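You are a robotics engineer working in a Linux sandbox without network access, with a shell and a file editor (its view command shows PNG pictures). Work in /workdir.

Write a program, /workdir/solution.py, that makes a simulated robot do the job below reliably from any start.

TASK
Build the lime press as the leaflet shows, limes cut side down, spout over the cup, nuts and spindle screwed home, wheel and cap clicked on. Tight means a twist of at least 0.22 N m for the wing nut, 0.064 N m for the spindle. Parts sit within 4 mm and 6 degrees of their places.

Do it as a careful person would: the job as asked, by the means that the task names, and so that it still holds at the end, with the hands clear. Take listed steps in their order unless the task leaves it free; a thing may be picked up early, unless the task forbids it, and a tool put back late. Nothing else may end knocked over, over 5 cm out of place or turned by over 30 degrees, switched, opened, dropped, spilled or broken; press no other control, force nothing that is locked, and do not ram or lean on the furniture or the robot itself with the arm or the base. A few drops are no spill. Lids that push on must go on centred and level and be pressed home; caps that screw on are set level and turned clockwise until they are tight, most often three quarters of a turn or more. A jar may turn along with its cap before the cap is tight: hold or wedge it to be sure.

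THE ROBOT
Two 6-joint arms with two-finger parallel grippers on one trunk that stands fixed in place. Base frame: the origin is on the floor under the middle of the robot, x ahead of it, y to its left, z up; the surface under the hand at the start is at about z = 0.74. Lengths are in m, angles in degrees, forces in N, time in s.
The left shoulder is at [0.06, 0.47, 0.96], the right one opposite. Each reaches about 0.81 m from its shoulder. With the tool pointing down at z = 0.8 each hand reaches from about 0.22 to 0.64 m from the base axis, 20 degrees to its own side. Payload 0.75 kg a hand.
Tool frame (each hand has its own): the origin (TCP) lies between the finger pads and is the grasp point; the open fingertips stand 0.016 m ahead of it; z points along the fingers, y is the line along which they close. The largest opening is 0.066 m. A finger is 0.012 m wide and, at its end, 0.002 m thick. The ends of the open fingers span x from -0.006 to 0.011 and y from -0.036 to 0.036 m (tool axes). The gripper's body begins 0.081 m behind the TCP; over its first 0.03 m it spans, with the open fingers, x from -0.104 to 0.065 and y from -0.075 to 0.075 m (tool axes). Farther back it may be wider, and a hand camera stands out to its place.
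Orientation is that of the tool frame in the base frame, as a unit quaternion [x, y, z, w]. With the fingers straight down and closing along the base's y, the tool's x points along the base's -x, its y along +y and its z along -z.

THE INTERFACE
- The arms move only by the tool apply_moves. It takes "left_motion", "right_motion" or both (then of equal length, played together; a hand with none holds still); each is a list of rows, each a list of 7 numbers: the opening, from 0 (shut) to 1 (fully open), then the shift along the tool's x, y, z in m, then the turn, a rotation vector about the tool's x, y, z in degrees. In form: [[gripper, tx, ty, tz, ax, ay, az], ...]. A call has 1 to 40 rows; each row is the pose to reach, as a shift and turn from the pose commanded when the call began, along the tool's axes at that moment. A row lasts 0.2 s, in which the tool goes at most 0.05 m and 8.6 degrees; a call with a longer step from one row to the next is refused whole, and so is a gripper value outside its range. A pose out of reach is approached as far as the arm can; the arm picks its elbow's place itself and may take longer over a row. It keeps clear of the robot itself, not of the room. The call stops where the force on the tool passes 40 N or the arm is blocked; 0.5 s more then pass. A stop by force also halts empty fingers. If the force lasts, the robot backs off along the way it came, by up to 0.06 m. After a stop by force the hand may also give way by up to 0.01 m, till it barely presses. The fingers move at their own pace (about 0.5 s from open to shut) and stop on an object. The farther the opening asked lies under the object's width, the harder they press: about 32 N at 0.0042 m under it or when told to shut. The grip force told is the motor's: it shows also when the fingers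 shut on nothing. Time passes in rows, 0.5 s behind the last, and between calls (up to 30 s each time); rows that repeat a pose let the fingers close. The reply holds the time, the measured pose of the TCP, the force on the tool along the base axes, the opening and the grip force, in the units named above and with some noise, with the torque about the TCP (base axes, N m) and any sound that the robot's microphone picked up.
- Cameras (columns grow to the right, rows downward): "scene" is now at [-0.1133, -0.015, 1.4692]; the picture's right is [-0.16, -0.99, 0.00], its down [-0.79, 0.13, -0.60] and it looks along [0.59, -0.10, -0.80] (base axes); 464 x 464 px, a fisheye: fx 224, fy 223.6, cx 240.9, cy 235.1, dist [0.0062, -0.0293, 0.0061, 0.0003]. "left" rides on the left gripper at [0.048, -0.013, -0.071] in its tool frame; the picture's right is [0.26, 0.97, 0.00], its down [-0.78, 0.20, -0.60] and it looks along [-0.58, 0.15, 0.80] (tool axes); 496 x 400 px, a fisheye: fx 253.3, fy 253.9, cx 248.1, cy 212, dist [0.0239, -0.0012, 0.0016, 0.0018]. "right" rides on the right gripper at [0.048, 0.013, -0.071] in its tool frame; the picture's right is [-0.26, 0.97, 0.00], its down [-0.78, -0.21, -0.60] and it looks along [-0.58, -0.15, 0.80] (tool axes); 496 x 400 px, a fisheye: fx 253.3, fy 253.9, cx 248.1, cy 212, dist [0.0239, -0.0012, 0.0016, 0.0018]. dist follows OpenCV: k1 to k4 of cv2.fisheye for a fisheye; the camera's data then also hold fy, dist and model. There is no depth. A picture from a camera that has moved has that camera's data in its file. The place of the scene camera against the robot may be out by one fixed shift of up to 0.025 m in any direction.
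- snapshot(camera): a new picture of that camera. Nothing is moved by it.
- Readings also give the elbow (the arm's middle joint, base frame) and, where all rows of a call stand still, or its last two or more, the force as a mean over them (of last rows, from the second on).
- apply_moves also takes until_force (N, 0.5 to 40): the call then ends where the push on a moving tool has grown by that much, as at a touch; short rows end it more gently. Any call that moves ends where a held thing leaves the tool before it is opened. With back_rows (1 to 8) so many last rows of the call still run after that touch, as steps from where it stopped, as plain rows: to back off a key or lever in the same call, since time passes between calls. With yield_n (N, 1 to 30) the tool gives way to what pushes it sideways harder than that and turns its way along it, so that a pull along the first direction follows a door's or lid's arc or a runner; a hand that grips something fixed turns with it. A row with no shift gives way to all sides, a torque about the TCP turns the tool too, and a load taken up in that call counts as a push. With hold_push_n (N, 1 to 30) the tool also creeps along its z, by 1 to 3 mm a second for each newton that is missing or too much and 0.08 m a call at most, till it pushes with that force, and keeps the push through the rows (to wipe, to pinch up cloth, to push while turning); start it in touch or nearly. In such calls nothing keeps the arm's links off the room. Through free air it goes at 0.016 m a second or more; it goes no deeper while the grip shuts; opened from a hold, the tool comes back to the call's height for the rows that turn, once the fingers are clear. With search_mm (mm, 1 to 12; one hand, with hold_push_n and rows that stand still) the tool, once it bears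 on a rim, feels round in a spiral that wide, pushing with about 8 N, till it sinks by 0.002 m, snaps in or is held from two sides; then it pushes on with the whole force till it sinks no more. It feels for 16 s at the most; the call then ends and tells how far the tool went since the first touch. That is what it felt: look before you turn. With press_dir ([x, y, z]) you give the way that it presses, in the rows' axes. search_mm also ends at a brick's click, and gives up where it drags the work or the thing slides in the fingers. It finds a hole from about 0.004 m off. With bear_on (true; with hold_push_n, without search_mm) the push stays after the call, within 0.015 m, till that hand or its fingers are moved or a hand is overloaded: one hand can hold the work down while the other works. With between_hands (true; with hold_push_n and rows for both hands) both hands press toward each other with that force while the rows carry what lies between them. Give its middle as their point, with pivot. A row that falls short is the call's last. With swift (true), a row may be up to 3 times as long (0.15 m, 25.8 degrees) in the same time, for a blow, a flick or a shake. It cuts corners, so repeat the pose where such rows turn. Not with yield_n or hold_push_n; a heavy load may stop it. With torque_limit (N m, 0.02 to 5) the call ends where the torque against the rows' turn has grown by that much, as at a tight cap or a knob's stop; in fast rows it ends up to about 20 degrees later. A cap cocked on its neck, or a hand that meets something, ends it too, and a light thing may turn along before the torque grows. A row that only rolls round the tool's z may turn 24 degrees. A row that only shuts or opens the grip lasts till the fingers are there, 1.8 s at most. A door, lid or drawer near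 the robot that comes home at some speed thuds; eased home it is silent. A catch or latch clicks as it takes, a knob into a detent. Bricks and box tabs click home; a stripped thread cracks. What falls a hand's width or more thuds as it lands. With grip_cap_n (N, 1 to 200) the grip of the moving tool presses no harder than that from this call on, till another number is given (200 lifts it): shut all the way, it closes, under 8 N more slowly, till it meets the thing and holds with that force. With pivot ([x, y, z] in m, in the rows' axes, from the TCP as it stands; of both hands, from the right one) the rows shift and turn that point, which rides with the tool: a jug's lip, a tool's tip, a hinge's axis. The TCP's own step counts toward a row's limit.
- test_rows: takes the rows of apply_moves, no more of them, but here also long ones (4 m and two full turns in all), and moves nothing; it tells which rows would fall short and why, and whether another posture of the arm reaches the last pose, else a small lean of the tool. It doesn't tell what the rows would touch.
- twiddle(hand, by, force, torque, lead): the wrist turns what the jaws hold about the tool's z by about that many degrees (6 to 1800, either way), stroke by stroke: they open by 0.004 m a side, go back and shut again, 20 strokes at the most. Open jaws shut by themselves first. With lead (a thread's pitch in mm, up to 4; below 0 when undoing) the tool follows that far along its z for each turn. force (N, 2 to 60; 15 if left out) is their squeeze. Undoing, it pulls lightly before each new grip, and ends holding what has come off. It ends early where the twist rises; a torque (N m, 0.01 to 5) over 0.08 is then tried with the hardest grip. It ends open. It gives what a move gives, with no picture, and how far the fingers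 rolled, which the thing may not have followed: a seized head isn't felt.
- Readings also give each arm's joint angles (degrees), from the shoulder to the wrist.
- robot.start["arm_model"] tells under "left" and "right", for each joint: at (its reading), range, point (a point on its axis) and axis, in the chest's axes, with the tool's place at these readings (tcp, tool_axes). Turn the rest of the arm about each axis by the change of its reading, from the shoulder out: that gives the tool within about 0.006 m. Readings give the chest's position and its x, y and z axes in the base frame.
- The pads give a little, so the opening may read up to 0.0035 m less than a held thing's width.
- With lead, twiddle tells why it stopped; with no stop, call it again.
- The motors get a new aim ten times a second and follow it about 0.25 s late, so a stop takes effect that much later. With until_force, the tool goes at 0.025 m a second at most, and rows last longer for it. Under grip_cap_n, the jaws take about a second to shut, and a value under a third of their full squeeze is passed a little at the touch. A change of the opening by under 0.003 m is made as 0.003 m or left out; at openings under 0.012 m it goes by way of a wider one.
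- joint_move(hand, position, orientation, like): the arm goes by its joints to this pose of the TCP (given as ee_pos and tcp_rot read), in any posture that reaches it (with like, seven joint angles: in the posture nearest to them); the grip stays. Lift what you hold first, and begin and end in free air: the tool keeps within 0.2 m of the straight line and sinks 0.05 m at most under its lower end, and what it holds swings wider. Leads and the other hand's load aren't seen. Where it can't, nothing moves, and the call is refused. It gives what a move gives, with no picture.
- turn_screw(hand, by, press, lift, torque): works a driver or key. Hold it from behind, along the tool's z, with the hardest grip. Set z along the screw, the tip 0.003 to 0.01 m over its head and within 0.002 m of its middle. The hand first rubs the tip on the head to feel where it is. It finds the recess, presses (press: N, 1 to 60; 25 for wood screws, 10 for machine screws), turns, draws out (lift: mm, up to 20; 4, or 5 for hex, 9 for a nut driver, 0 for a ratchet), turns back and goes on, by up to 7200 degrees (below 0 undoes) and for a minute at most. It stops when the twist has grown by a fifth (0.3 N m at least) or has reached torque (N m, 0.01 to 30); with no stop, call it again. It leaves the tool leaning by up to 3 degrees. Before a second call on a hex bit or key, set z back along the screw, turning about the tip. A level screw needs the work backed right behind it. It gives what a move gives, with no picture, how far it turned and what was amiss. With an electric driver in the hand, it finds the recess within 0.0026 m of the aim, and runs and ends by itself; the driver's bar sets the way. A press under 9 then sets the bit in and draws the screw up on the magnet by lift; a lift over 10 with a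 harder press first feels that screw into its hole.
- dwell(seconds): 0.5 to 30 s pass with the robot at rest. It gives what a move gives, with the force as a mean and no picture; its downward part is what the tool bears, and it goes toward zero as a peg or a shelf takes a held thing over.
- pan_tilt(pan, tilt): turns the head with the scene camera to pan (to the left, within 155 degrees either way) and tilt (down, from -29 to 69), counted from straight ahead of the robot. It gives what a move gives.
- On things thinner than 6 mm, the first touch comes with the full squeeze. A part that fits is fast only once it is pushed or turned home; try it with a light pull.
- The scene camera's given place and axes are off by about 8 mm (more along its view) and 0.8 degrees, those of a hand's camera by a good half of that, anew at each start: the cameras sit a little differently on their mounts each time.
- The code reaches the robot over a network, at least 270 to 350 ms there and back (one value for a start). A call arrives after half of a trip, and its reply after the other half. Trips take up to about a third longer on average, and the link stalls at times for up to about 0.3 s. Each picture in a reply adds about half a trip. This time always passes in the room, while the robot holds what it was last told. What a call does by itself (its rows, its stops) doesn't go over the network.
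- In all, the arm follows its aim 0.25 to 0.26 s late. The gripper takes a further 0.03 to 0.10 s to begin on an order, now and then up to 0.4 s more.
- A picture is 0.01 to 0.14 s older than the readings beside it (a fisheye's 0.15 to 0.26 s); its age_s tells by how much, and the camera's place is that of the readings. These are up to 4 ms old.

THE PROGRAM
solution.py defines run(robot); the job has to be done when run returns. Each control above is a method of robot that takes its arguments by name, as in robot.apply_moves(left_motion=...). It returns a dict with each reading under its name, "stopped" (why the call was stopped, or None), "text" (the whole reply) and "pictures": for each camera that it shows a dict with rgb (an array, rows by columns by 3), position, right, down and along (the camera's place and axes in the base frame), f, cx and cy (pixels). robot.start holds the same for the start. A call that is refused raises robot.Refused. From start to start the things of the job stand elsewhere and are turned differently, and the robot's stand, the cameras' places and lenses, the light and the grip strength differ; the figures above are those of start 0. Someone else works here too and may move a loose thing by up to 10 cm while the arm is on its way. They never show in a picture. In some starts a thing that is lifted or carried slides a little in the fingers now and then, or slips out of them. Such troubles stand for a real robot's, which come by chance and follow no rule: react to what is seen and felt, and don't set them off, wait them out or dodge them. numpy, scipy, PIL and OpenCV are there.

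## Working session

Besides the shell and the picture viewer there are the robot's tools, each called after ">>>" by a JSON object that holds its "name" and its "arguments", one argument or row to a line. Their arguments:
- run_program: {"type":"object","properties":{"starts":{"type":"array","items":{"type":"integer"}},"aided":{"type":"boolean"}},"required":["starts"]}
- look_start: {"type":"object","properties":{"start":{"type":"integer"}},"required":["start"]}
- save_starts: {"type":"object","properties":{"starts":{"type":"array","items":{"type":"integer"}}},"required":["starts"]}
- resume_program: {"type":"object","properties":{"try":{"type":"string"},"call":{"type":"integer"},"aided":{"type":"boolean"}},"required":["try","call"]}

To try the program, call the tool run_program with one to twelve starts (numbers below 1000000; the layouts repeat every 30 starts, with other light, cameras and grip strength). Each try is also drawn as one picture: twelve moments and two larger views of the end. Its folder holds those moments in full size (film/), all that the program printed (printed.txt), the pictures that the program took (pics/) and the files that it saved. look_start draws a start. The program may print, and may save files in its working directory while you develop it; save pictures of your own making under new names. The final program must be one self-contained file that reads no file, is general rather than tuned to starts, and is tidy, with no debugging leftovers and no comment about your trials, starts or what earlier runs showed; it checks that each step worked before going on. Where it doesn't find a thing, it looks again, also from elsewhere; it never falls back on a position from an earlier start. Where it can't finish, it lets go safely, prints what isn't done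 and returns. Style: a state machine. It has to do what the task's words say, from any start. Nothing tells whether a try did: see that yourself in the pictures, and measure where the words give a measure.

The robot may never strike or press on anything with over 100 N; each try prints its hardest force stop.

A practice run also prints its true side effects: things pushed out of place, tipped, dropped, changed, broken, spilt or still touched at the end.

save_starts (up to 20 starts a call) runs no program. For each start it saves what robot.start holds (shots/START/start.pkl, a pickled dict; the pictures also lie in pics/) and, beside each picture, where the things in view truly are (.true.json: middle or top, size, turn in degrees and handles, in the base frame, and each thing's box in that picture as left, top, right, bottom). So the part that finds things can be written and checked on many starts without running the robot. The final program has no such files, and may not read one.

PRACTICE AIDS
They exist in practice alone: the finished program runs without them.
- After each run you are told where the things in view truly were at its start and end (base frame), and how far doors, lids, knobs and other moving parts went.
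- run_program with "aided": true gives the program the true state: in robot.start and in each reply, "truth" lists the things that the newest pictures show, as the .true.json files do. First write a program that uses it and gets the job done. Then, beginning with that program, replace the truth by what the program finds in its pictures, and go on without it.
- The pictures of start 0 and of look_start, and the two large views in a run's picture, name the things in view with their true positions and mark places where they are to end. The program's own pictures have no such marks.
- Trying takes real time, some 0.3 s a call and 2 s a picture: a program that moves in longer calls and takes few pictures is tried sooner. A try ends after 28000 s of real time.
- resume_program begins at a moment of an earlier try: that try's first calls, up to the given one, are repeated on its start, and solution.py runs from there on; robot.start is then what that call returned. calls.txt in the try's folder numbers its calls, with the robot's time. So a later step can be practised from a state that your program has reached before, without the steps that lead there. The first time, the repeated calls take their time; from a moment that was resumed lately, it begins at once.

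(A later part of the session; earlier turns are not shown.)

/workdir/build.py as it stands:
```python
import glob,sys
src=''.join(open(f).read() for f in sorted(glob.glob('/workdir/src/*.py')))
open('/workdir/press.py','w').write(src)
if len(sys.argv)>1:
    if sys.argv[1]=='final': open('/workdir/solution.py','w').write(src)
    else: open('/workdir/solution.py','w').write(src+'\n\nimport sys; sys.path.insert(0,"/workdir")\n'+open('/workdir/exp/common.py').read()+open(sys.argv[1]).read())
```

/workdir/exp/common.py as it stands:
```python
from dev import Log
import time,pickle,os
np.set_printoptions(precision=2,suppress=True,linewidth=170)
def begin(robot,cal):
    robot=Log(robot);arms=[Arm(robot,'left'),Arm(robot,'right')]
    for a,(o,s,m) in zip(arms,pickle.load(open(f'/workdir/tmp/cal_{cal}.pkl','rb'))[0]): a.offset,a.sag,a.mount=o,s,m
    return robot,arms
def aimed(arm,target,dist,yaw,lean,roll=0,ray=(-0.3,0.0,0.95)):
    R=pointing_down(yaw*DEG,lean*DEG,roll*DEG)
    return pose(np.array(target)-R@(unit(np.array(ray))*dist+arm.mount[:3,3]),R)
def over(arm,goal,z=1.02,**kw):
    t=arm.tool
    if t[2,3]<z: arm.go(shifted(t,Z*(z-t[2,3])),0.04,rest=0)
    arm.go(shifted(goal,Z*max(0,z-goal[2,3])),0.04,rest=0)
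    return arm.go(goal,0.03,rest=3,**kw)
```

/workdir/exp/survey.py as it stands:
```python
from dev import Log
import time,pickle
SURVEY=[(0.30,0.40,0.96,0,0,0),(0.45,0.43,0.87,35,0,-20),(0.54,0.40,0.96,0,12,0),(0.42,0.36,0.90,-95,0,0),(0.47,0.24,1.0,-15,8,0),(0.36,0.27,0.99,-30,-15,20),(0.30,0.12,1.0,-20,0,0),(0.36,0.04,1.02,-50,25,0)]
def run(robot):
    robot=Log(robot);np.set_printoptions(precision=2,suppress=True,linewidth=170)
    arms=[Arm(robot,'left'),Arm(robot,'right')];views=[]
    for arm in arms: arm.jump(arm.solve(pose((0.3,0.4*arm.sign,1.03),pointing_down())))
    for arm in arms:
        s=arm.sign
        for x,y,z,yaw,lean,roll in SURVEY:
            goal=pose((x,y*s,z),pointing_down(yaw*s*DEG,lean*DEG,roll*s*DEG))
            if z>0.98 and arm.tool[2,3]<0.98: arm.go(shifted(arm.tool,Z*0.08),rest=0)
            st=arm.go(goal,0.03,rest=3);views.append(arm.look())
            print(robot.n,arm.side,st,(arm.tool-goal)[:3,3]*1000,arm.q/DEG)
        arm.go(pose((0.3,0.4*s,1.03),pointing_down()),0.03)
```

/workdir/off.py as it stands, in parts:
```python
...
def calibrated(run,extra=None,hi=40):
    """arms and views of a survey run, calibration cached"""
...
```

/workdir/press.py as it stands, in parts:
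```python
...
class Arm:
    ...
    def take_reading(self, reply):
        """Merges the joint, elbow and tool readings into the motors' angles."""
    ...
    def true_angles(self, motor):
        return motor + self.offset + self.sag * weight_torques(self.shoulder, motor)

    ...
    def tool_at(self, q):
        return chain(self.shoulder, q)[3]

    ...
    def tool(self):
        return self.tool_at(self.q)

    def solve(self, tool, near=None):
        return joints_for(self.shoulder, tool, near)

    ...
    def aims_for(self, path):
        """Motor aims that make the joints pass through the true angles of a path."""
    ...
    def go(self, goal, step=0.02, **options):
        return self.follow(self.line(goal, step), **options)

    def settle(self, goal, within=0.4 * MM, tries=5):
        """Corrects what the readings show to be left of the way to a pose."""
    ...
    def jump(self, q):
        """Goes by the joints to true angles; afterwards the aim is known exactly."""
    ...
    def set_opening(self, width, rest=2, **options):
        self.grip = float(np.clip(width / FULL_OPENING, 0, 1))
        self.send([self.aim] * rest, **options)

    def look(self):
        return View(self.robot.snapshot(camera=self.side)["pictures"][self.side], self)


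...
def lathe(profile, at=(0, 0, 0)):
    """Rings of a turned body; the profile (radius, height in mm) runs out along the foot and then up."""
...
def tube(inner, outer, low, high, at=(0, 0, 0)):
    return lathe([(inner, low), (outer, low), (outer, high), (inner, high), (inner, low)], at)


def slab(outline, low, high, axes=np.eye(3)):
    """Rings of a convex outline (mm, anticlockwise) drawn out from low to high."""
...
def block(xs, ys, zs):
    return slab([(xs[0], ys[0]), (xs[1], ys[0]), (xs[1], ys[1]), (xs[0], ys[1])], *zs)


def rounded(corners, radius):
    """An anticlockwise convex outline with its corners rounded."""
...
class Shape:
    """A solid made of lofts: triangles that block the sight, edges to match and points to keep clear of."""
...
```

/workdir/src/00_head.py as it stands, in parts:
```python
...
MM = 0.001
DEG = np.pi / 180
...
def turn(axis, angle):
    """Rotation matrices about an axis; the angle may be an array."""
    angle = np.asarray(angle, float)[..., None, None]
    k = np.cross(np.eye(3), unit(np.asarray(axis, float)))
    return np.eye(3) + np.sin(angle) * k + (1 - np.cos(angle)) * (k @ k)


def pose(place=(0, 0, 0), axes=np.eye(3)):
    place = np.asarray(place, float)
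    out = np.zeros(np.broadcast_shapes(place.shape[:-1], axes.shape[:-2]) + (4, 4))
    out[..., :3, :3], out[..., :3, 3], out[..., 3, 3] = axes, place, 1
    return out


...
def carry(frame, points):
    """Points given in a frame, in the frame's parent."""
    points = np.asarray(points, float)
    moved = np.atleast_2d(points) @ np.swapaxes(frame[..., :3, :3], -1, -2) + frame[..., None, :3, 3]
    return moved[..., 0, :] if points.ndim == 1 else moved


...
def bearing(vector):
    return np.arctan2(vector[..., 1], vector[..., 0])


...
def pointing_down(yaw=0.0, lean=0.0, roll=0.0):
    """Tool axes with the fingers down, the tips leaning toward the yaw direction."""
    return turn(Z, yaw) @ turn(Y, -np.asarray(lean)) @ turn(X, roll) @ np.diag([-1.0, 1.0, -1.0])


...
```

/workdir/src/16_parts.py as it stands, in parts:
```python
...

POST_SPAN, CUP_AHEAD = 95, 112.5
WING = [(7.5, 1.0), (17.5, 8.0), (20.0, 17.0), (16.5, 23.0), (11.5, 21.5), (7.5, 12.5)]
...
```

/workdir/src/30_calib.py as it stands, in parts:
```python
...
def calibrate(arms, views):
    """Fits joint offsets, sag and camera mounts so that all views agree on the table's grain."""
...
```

View /workdir/tmp/a.png

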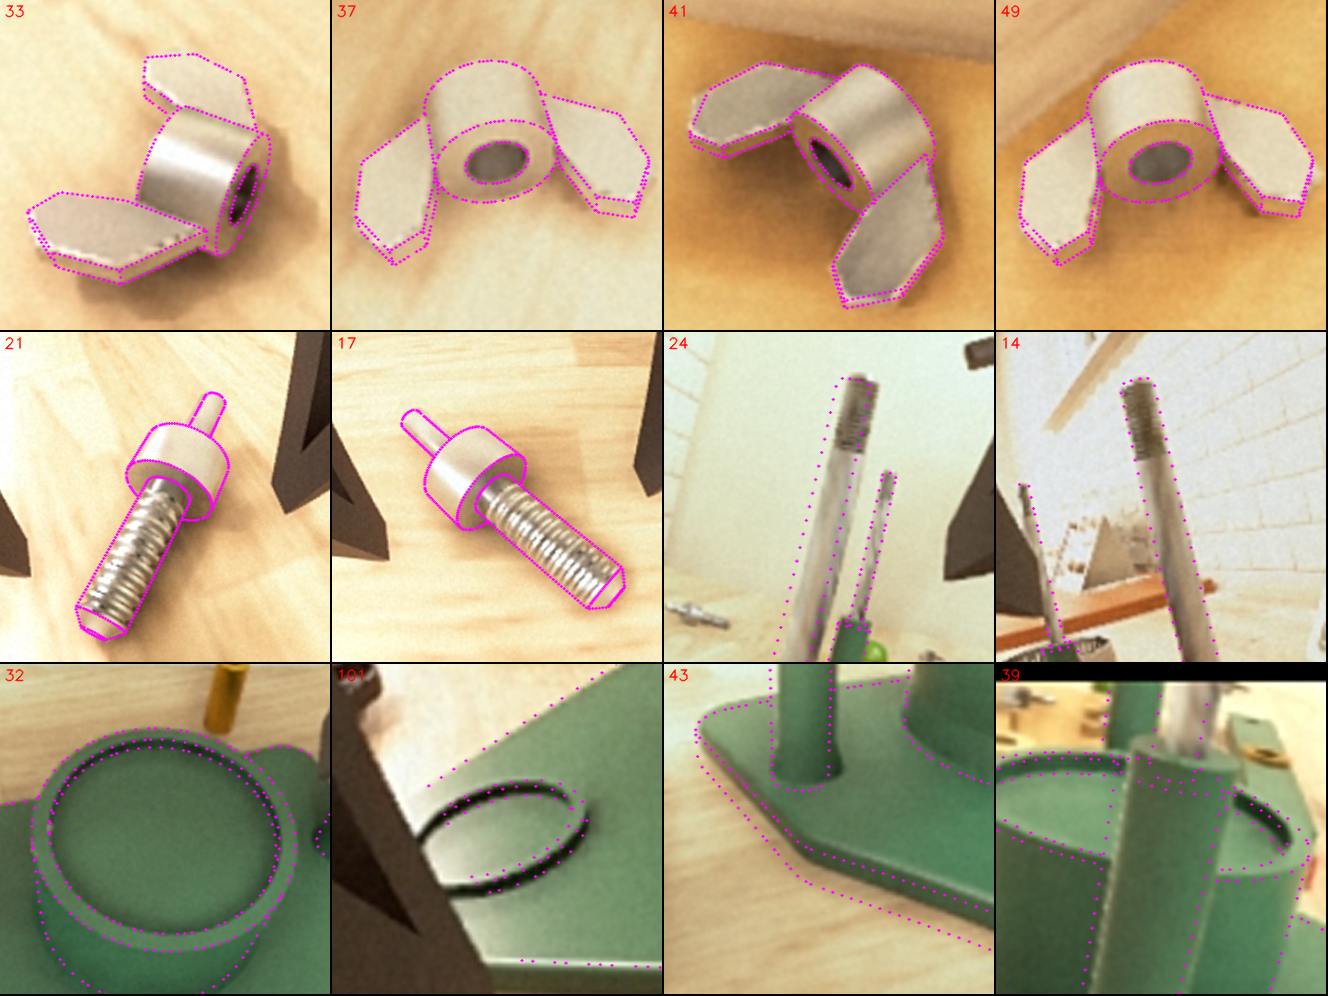

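```bash
cd /workdir && python3 - <<'EOF'
s=open('src/16_parts.py').read()
a=s.index('POST_SPAN, CUP')
s=s[:a]+'''POST_SPAN, CUP_AHEAD = 94, 111.5
WING = [(8.0, 1.5), (17.9, 8.2), (19.6, 16.9), (15.7, 23.0), (11.1, 21.0), (8.0, 12.0)]
FLAT = np.array([[0, 0, 1.0], [1, 0, 0], [0, 1, 0]])

SHAPES = {
    "base": Shape(slab(rounded([(-65.5, -112.6), (35.5, -112.6), (150, -39.3), (150, 39.3), (35.5, 112.6), (-65.5, 112.6)], 20), 3, 12),
                  lathe([(0, 12), (47, 12), (47, 72), (41.1, 72), (41.1, 66), (0, 66)]),
                  tube(24, 27.5, 12, 15, (CUP_AHEAD, 0, 0)),
                  *[lathe([(0, 12), (8.7, 12), (8.7, 112), (3.8, 112), (3.8, 195), (0, 195)], (0, y, 0))
                    for y in (-POST_SPAN, POST_SPAN)], spacing=3 * MM),
    "cup": Shape(lathe([(0, 0), (22.8, 0), (25.8, 40), (24.8, 40), (21.8, 1.5), (0, 1.5)]), spacing=2 * MM),
    "strainer": Shape(lathe([(15, 0), (16, 0), (21, 11), (27.5, 11), (27.5, 23), (26, 23), (26, 12.3),
                             (20.2, 12.3), (15, 0)]), spacing=2 * MM),
    "pan": Shape(lathe([(0, 0), (40, 0), (40, 6.5), (76, 6.5), (76, 28), (74, 28), (74, 9), (0, 9)]),
                 block((75, 102.5), (-13.7, 13.7), (6.5, 9)), block((75, 102.5), (-13.7, -11.4), (9, 23)),
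                 block((75, 102.5), (11.4, 13.7), (9, 23)), spacing=3 * MM),
    "ring": Shape(tube(55.7, 59.2, 0, 50), spacing=3 * MM),
    "sieve": Shape(lathe([(0, 0), (53.8, 0), (53.8, 2), (5.3, 2), (5.3, 24), (0, 24)]), spacing=2.5 * MM),
    "lime": Shape(lathe([(0, 0)] + [(22.4 * abs(np.cos(a)) ** 0.92, 25.6 * np.sin(a) ** 0.92)
                                    for a in np.linspace(0, np.pi / 2, 12)]), spacing=2 * MM),
    "plate": Shape(lathe([(0, 0), (53.6, 0), (53.6, 5.5), (15.7, 5.8), (11.8, 12), (11.3, 39), (0, 39)]),
                   spacing=2.5 * MM),
    "sleeve": Shape(tube(4.4, 8.9, 0, 50)),
    "crossbar": Shape(block((-15, 15), (-110, 110), (0, 16)), tube(7.6, 14.1, 16, 19.7),
                      *[tube(4.69, 4.7, 16, 16.01, (0, y, 0)) for y in (-POST_SPAN, POST_SPAN)], spacing=2.5 * MM),
    "washer": Shape(tube(4.4, 10.6, 0, 3), spacing=1 * MM),
    "nut": Shape(tube(4.3, 8.45, 0, 11.3), slab(WING, -1.7, 1.7, FLAT),
                 slab(WING, -1.7, 1.7, turn(Z, np.pi) @ FLAT), spacing=1 * MM),
    "spindle": Shape(lathe([(0, 0), (3.6, 0), (6.9, 3.7), (6.9, 46), (14, 46), (14, 61), (4.6, 61), (4.6, 88), (0, 88)])),
    "wheel": Shape(tube(20.9, 27.9, 1, 14.5), tube(5.4, 11, 0, 16), spacing=2 * MM),
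    "cap": Shape(lathe([(5.2, 0), (8.8, 0), (8.8, 13.3), (5, 17.8), (0, 17.8)]), spacing=1 * MM),
}
'''
open('src/16_parts.py','w').write(s)
EOF
cat >> exp/common.py <<'EOF'
def together(arms,goals,n,rest=1,**kw):
    """goals: function share->list of tool poses"""
    rows={}
    for k,arm in enumerate(arms):
        q=arm.true_angles(arm.wanted);path=[]
        for i in range(n): q=arm.solve(goals((i+1)/n)[k],q);path.append(q)
        aims=arm.aims_for(path);aims+=aims[-1:]*rest
        rows[f'{arm.side}_motion']=arm.rows(arm.tool_at(arm.aim),arm.tool_at(np.array(aims)));arm.aim=aims[-1]
    r=arms[0].robot.apply_moves(**rows,**kw)
    for arm in arms: arm.take_reading(r)
    if r['stopped']: print('STOP',r['stopped'])
def state(arm,goal=None):
    t=arm.tool
    return f"{arm.side[0]} {(t[:3,3]-(0 if goal is None else goal[:3,3]))*1e3} F{arm.force} op{arm.opening*1e3:.1f} sq{arm.squeeze:.0f}"
def sounds(arm):
    return [l for l in arm.reply['text'].split('\n') if not l.startswith(('left_','right_','clock','chest','head'))]
EOF
cat > exp/drag.py <<'EOF'
def run(robot):
    robot,arms=begin(robot,'007_start0');L,R=arms
    for arm in arms: arm.jump(arm.solve(pose((0.3,0.4*arm.sign,1.03),pointing_down())))
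    base=pose((.4427,.0871,.74),turn(Z,182*DEG));G=[]
    for arm in arms:
        p=carry(base,(0,-0.094*arm.sign,0.168));yaw=bearing(p-arm.shoulder)-arm.sign*20*DEG
        g=pose(p,pointing_down(yaw,45*DEG));g=g@pose((-0.003,0,-0.008));G.append(g)
        arm.set_opening(0.03);over(arm,g@pose((0,0,-0.05)),1.03);arm.go(g,0.01);arm.settle(g);arm.look()
    for arm in arms: arm.set_opening(0,4);print(state(arm))
    def move(a,b,n):
        goals=lambda s:[pose(base[:3,3]+(a+(b-a)*s)[:3],turn(Z,(a+(b-a)*s)[3]))@pose(-base[:3,3])@g for g in G]
        together(arms,goals,n,3);print(b,[state(arm,g) for arm,g in zip(arms,goals(1))],sounds(L))
    P=[np.array(x,float) for x in [(0,0,0,0),(0,0,.005,0),(0,0,.01,0),(0,0,.02,0),(-.02,0,.02,0),(-.04,0,.02,-.1),(-.06,0,.02,-.3),(-.06,0,.02,-.65),(-.06,0,0,-.65)]]
    for a,b in zip(P,P[1:]):
        move(a,b,8)
        if b[2]==.02: robot.snapshot(camera='scene')
    for arm in arms: arm.set_opening(0.03,3);arm.look()
    for arm in arms: arm.go(arm.tool@pose((0,0,-0.06)))
    robot.snapshot(camera='scene')
EOF
python3 build.py exp/drag.py
```

```text
(no output)
```

>>> {"name": "run_program", "arguments": {
  "starts": [0]
}}

```text
start 0: the program ran to its end; ended at 76 s after 44 calls; force stops 0; side effects: none; picture: runs/010_start0/film.png
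truly, at the start (base frame, m): screw press base middle [0.397, 0.083, 0.837], turned -88.0 degrees; juice cup middle [0.22, -0.076, 0.76], turned 32.0 degrees; pip strainer middle [0.262, 0.252, 0.751], turned -103.0 degrees; juice pan middle [0.433, 0.302, 0.754], turned -85.0 degrees; slotted press ring middle [0.464, 0.468, 0.765], turned 86.0 degrees; brass sieve middle [0.311, 0.543, 0.752], turned -69.0 degrees; lime half middle [0.226, 0.108, 0.753], turned 24.0 degrees; lime half middle [0.223, -0.21, 0.761], turned 65.0 degrees; lime half middle [0.446, -0.39, 0.753], turned 23.0 degrees; press plate middle [0.237, 0.391, 0.759], turned -97.0 degrees; crossbar middle [0.365, -0.211, 0.75], turned -90.0 degrees; brass sleeve middle [0.54, 0.011, 0.765], turned 100.0 degrees; washer middle [0.447, -0.22, 0.757], turned -90.0 degrees; brass sleeve middle [0.316, -0.175, 0.765], turned 30.0 degrees; washer middle [0.447, -0.26, 0.757], turned -90.0 degrees; wing nut middle [0.369, -0.455, 0.748], turned -150.0 degrees
truly, at the end (base frame, m): screw press base middle [0.343, 0.106, 0.837], turned -124.0 degrees; juice cup middle [0.22, -0.076, 0.76], turned 32.0 degrees; pip strainer middle [0.262, 0.252, 0.751], turned -103.0 degrees; juice pan middle [0.433, 0.302, 0.754], turned -85.0 degrees; slotted press ring middle [0.464, 0.468, 0.765], turned 86.0 degrees; brass sieve middle [0.311, 0.543, 0.752], turned -69.0 degrees; lime half middle [0.203, 0.117, 0.753], turned 36.0 degrees; lime half middle [0.223, -0.21, 0.761], turned 65.0 degrees; press plate middle [0.237, 0.391, 0.759], turned -97.0 degrees; crossbar middle [0.365, -0.211, 0.75], turned -90.0 degrees; brass sleeve middle [0.54, 0.011, 0.765], turned 100.0 degrees; washer middle [0.447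, -0.22, 0.757], turned -90.0 degrees; brass sleeve middle [0.316, -0.175, 0.765], turned 30.0 degrees; washer middle [0.447, -0.26, 0.757], turned -90.0 degrees; wing nut middle [0.369, -0.455, 0.748], turned -150.0 degrees; wing nut middle [0.503, -0.251, 0.756], turned -127.0 degrees
l [436.48 185.36 913.79] F[-1.4  0.9  1.1] op7.8 sq32
r [445.1   -8.44 918.61] F[ 4.   6.5 -0.7] op7.8 sq32
[0.   0.   0.01 0.  ] ['l [-1.74  0.12 -5.85] F[  4.3  -3.  -13.1] op7.8 sq32', 'r [-0.68  0.53 -2.06] F[ 6.4  6.7 -1.9] op7.8 sq32'] ["left joints allow a turn about the tool's z of: [90.0, -250.0]", "right joints allow a turn about the tool's z of: [230.0, -120.0]"]
[0.   0.   0.01 0.  ] ['l [-3.56 -0.21 -9.82] F[  7.6  -6.6 -15.2] op7.8 sq32', 'r [-2.45 -0.02 -6.9 ] F[ 3.7  4.1 -4.5] op7.8 sq32'] ["left joints allow a turn about the tool's z of: [90.0, -250.0]", "right joints allow a turn about the tool's z of: [230.0, -120.0]"]
[0.   0.   0.02 0.  ] ['l [ -9.49  -0.39 -18.98] F[  2.2  -3.7 -19.1] op7.8 sq32', 'r [ -6.95   0.55 -16.96] F[ 2.8  3.2 -8.1] op7.8 sq32'] ["left joints allow a turn about the tool's z of: [100.0, -250.0]", "right joints allow a turn about the tool's z of: [220.0, -120.0]"]
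[-0.02  0.    0.02  0.  ] ['l [ -9.    -0.77 -16.07] F[ 10.7  -9.  -15.5] op7.8 sq33', 'r [ -5.93   0.15 -16.53] F[10.9 13.9 -5.6] op7.8 sq32'] ["left joints allow a turn about the tool's z of: [100.0, -250.0]", "right joints allow a turn about the tool's z of: [220.0, -120.0]"]
[-0.04  0.    0.02 -0.1 ] ['l [ -8.78  -1.31 -15.61] F[  7.   -7.8 -16.4] op7.8 sq32', 'r [ -3.32  -0.96 -17.34] F[ 9.8 12.2 -6.9] op7.8 sq32'] ["left joints allow a turn about the tool's z of: [90.0, -250.0]", "right joints allow a turn about the tool's z of: [210.0, -140.0]"]
[-0.06  0.    0.02 -0.3 ] ['l [-10.12  -1.13 -12.18] F[ -9.7  -0.2 -12.5] op7.8 sq32', 'r [ -3.1   -2.36 -17.66] F[ 7.4 13.3 -7.3] op7.8 sq32'] ["left joints allow a turn about the tool's z of: [80.0, -260.0]", "right joints allow a turn about the tool's z of: [150.0, -190.0]"]
[-0.06  0.    0.02 -0.65] ['l [ -9.88  -1.56 -12.65] F[ -6.7  -0.1 -11.6] op8.2 sq32', 'r [ -3.56  -6.12 -14.29] F[-0.9 -7.1 -8.4] op7.8 sq32'] ["left joints allow a turn about the tool's z of: [70.0, -270.0]", "right joints allow a turn about the tool's z of: [100.0, -250.0]"]
[-0.06  0.    0.   -0.65] ['l [-3.95  1.11 -0.57] F[-6.2  5.3  6.3] op7.8 sq32', 'r [ 1.01 -2.77  1.82] F[-4.7 -7.4  9.8] op7.8 sq32'] ["left joints allow a turn about the tool's z of: [70.0, -270.0]", "right joints allow a turn about the tool's z of: [90.0, -250.0]"]
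```

View /workdir/runs/010_start0/film.png

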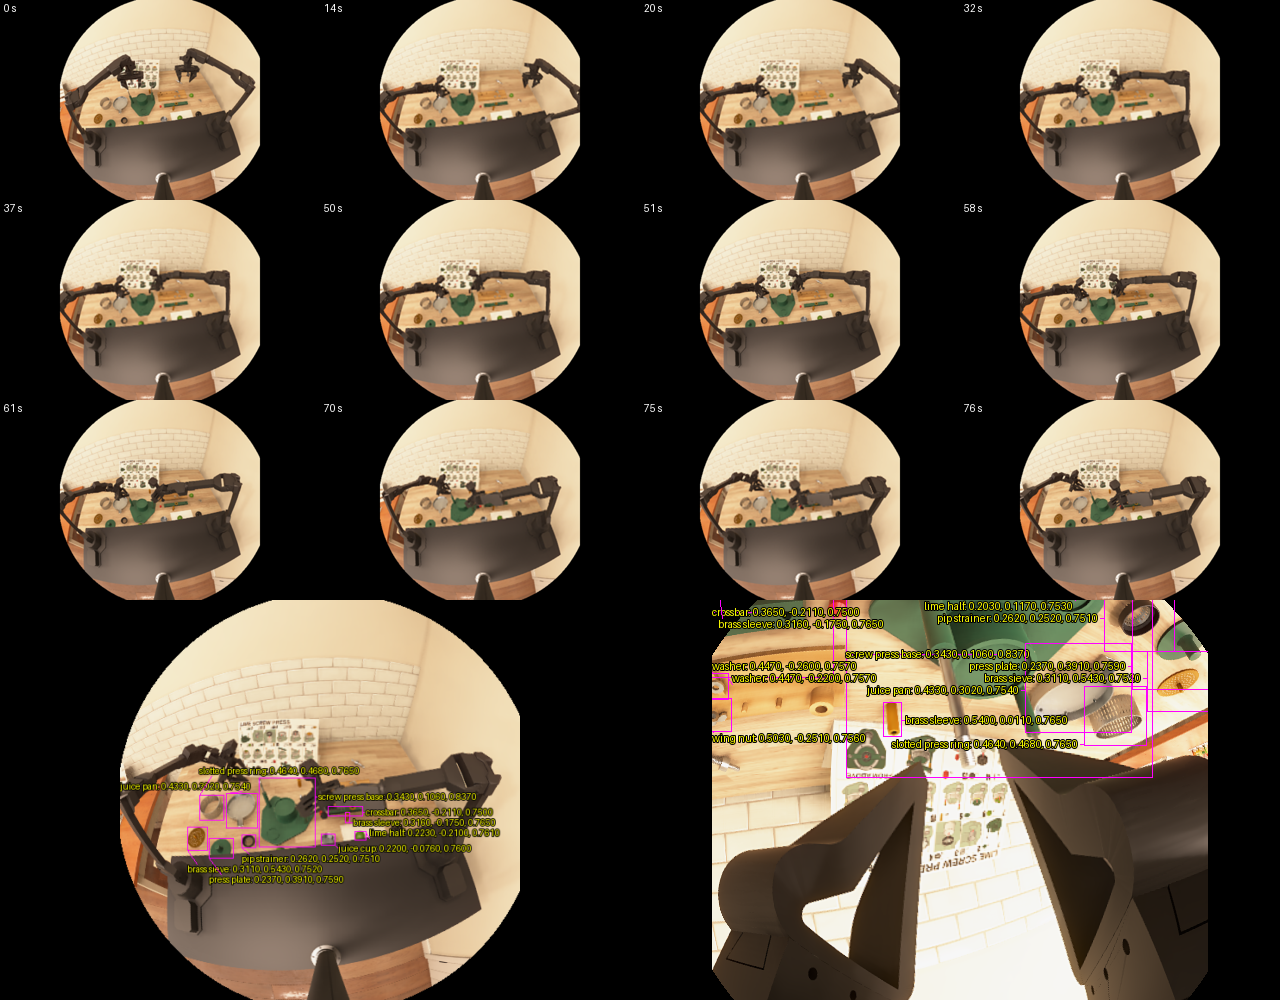

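```bash
cd /workdir
sed -i '/print(robot.n/d' exp/survey.py && python3 build.py exp/survey.py
```

```text
(no output)
```

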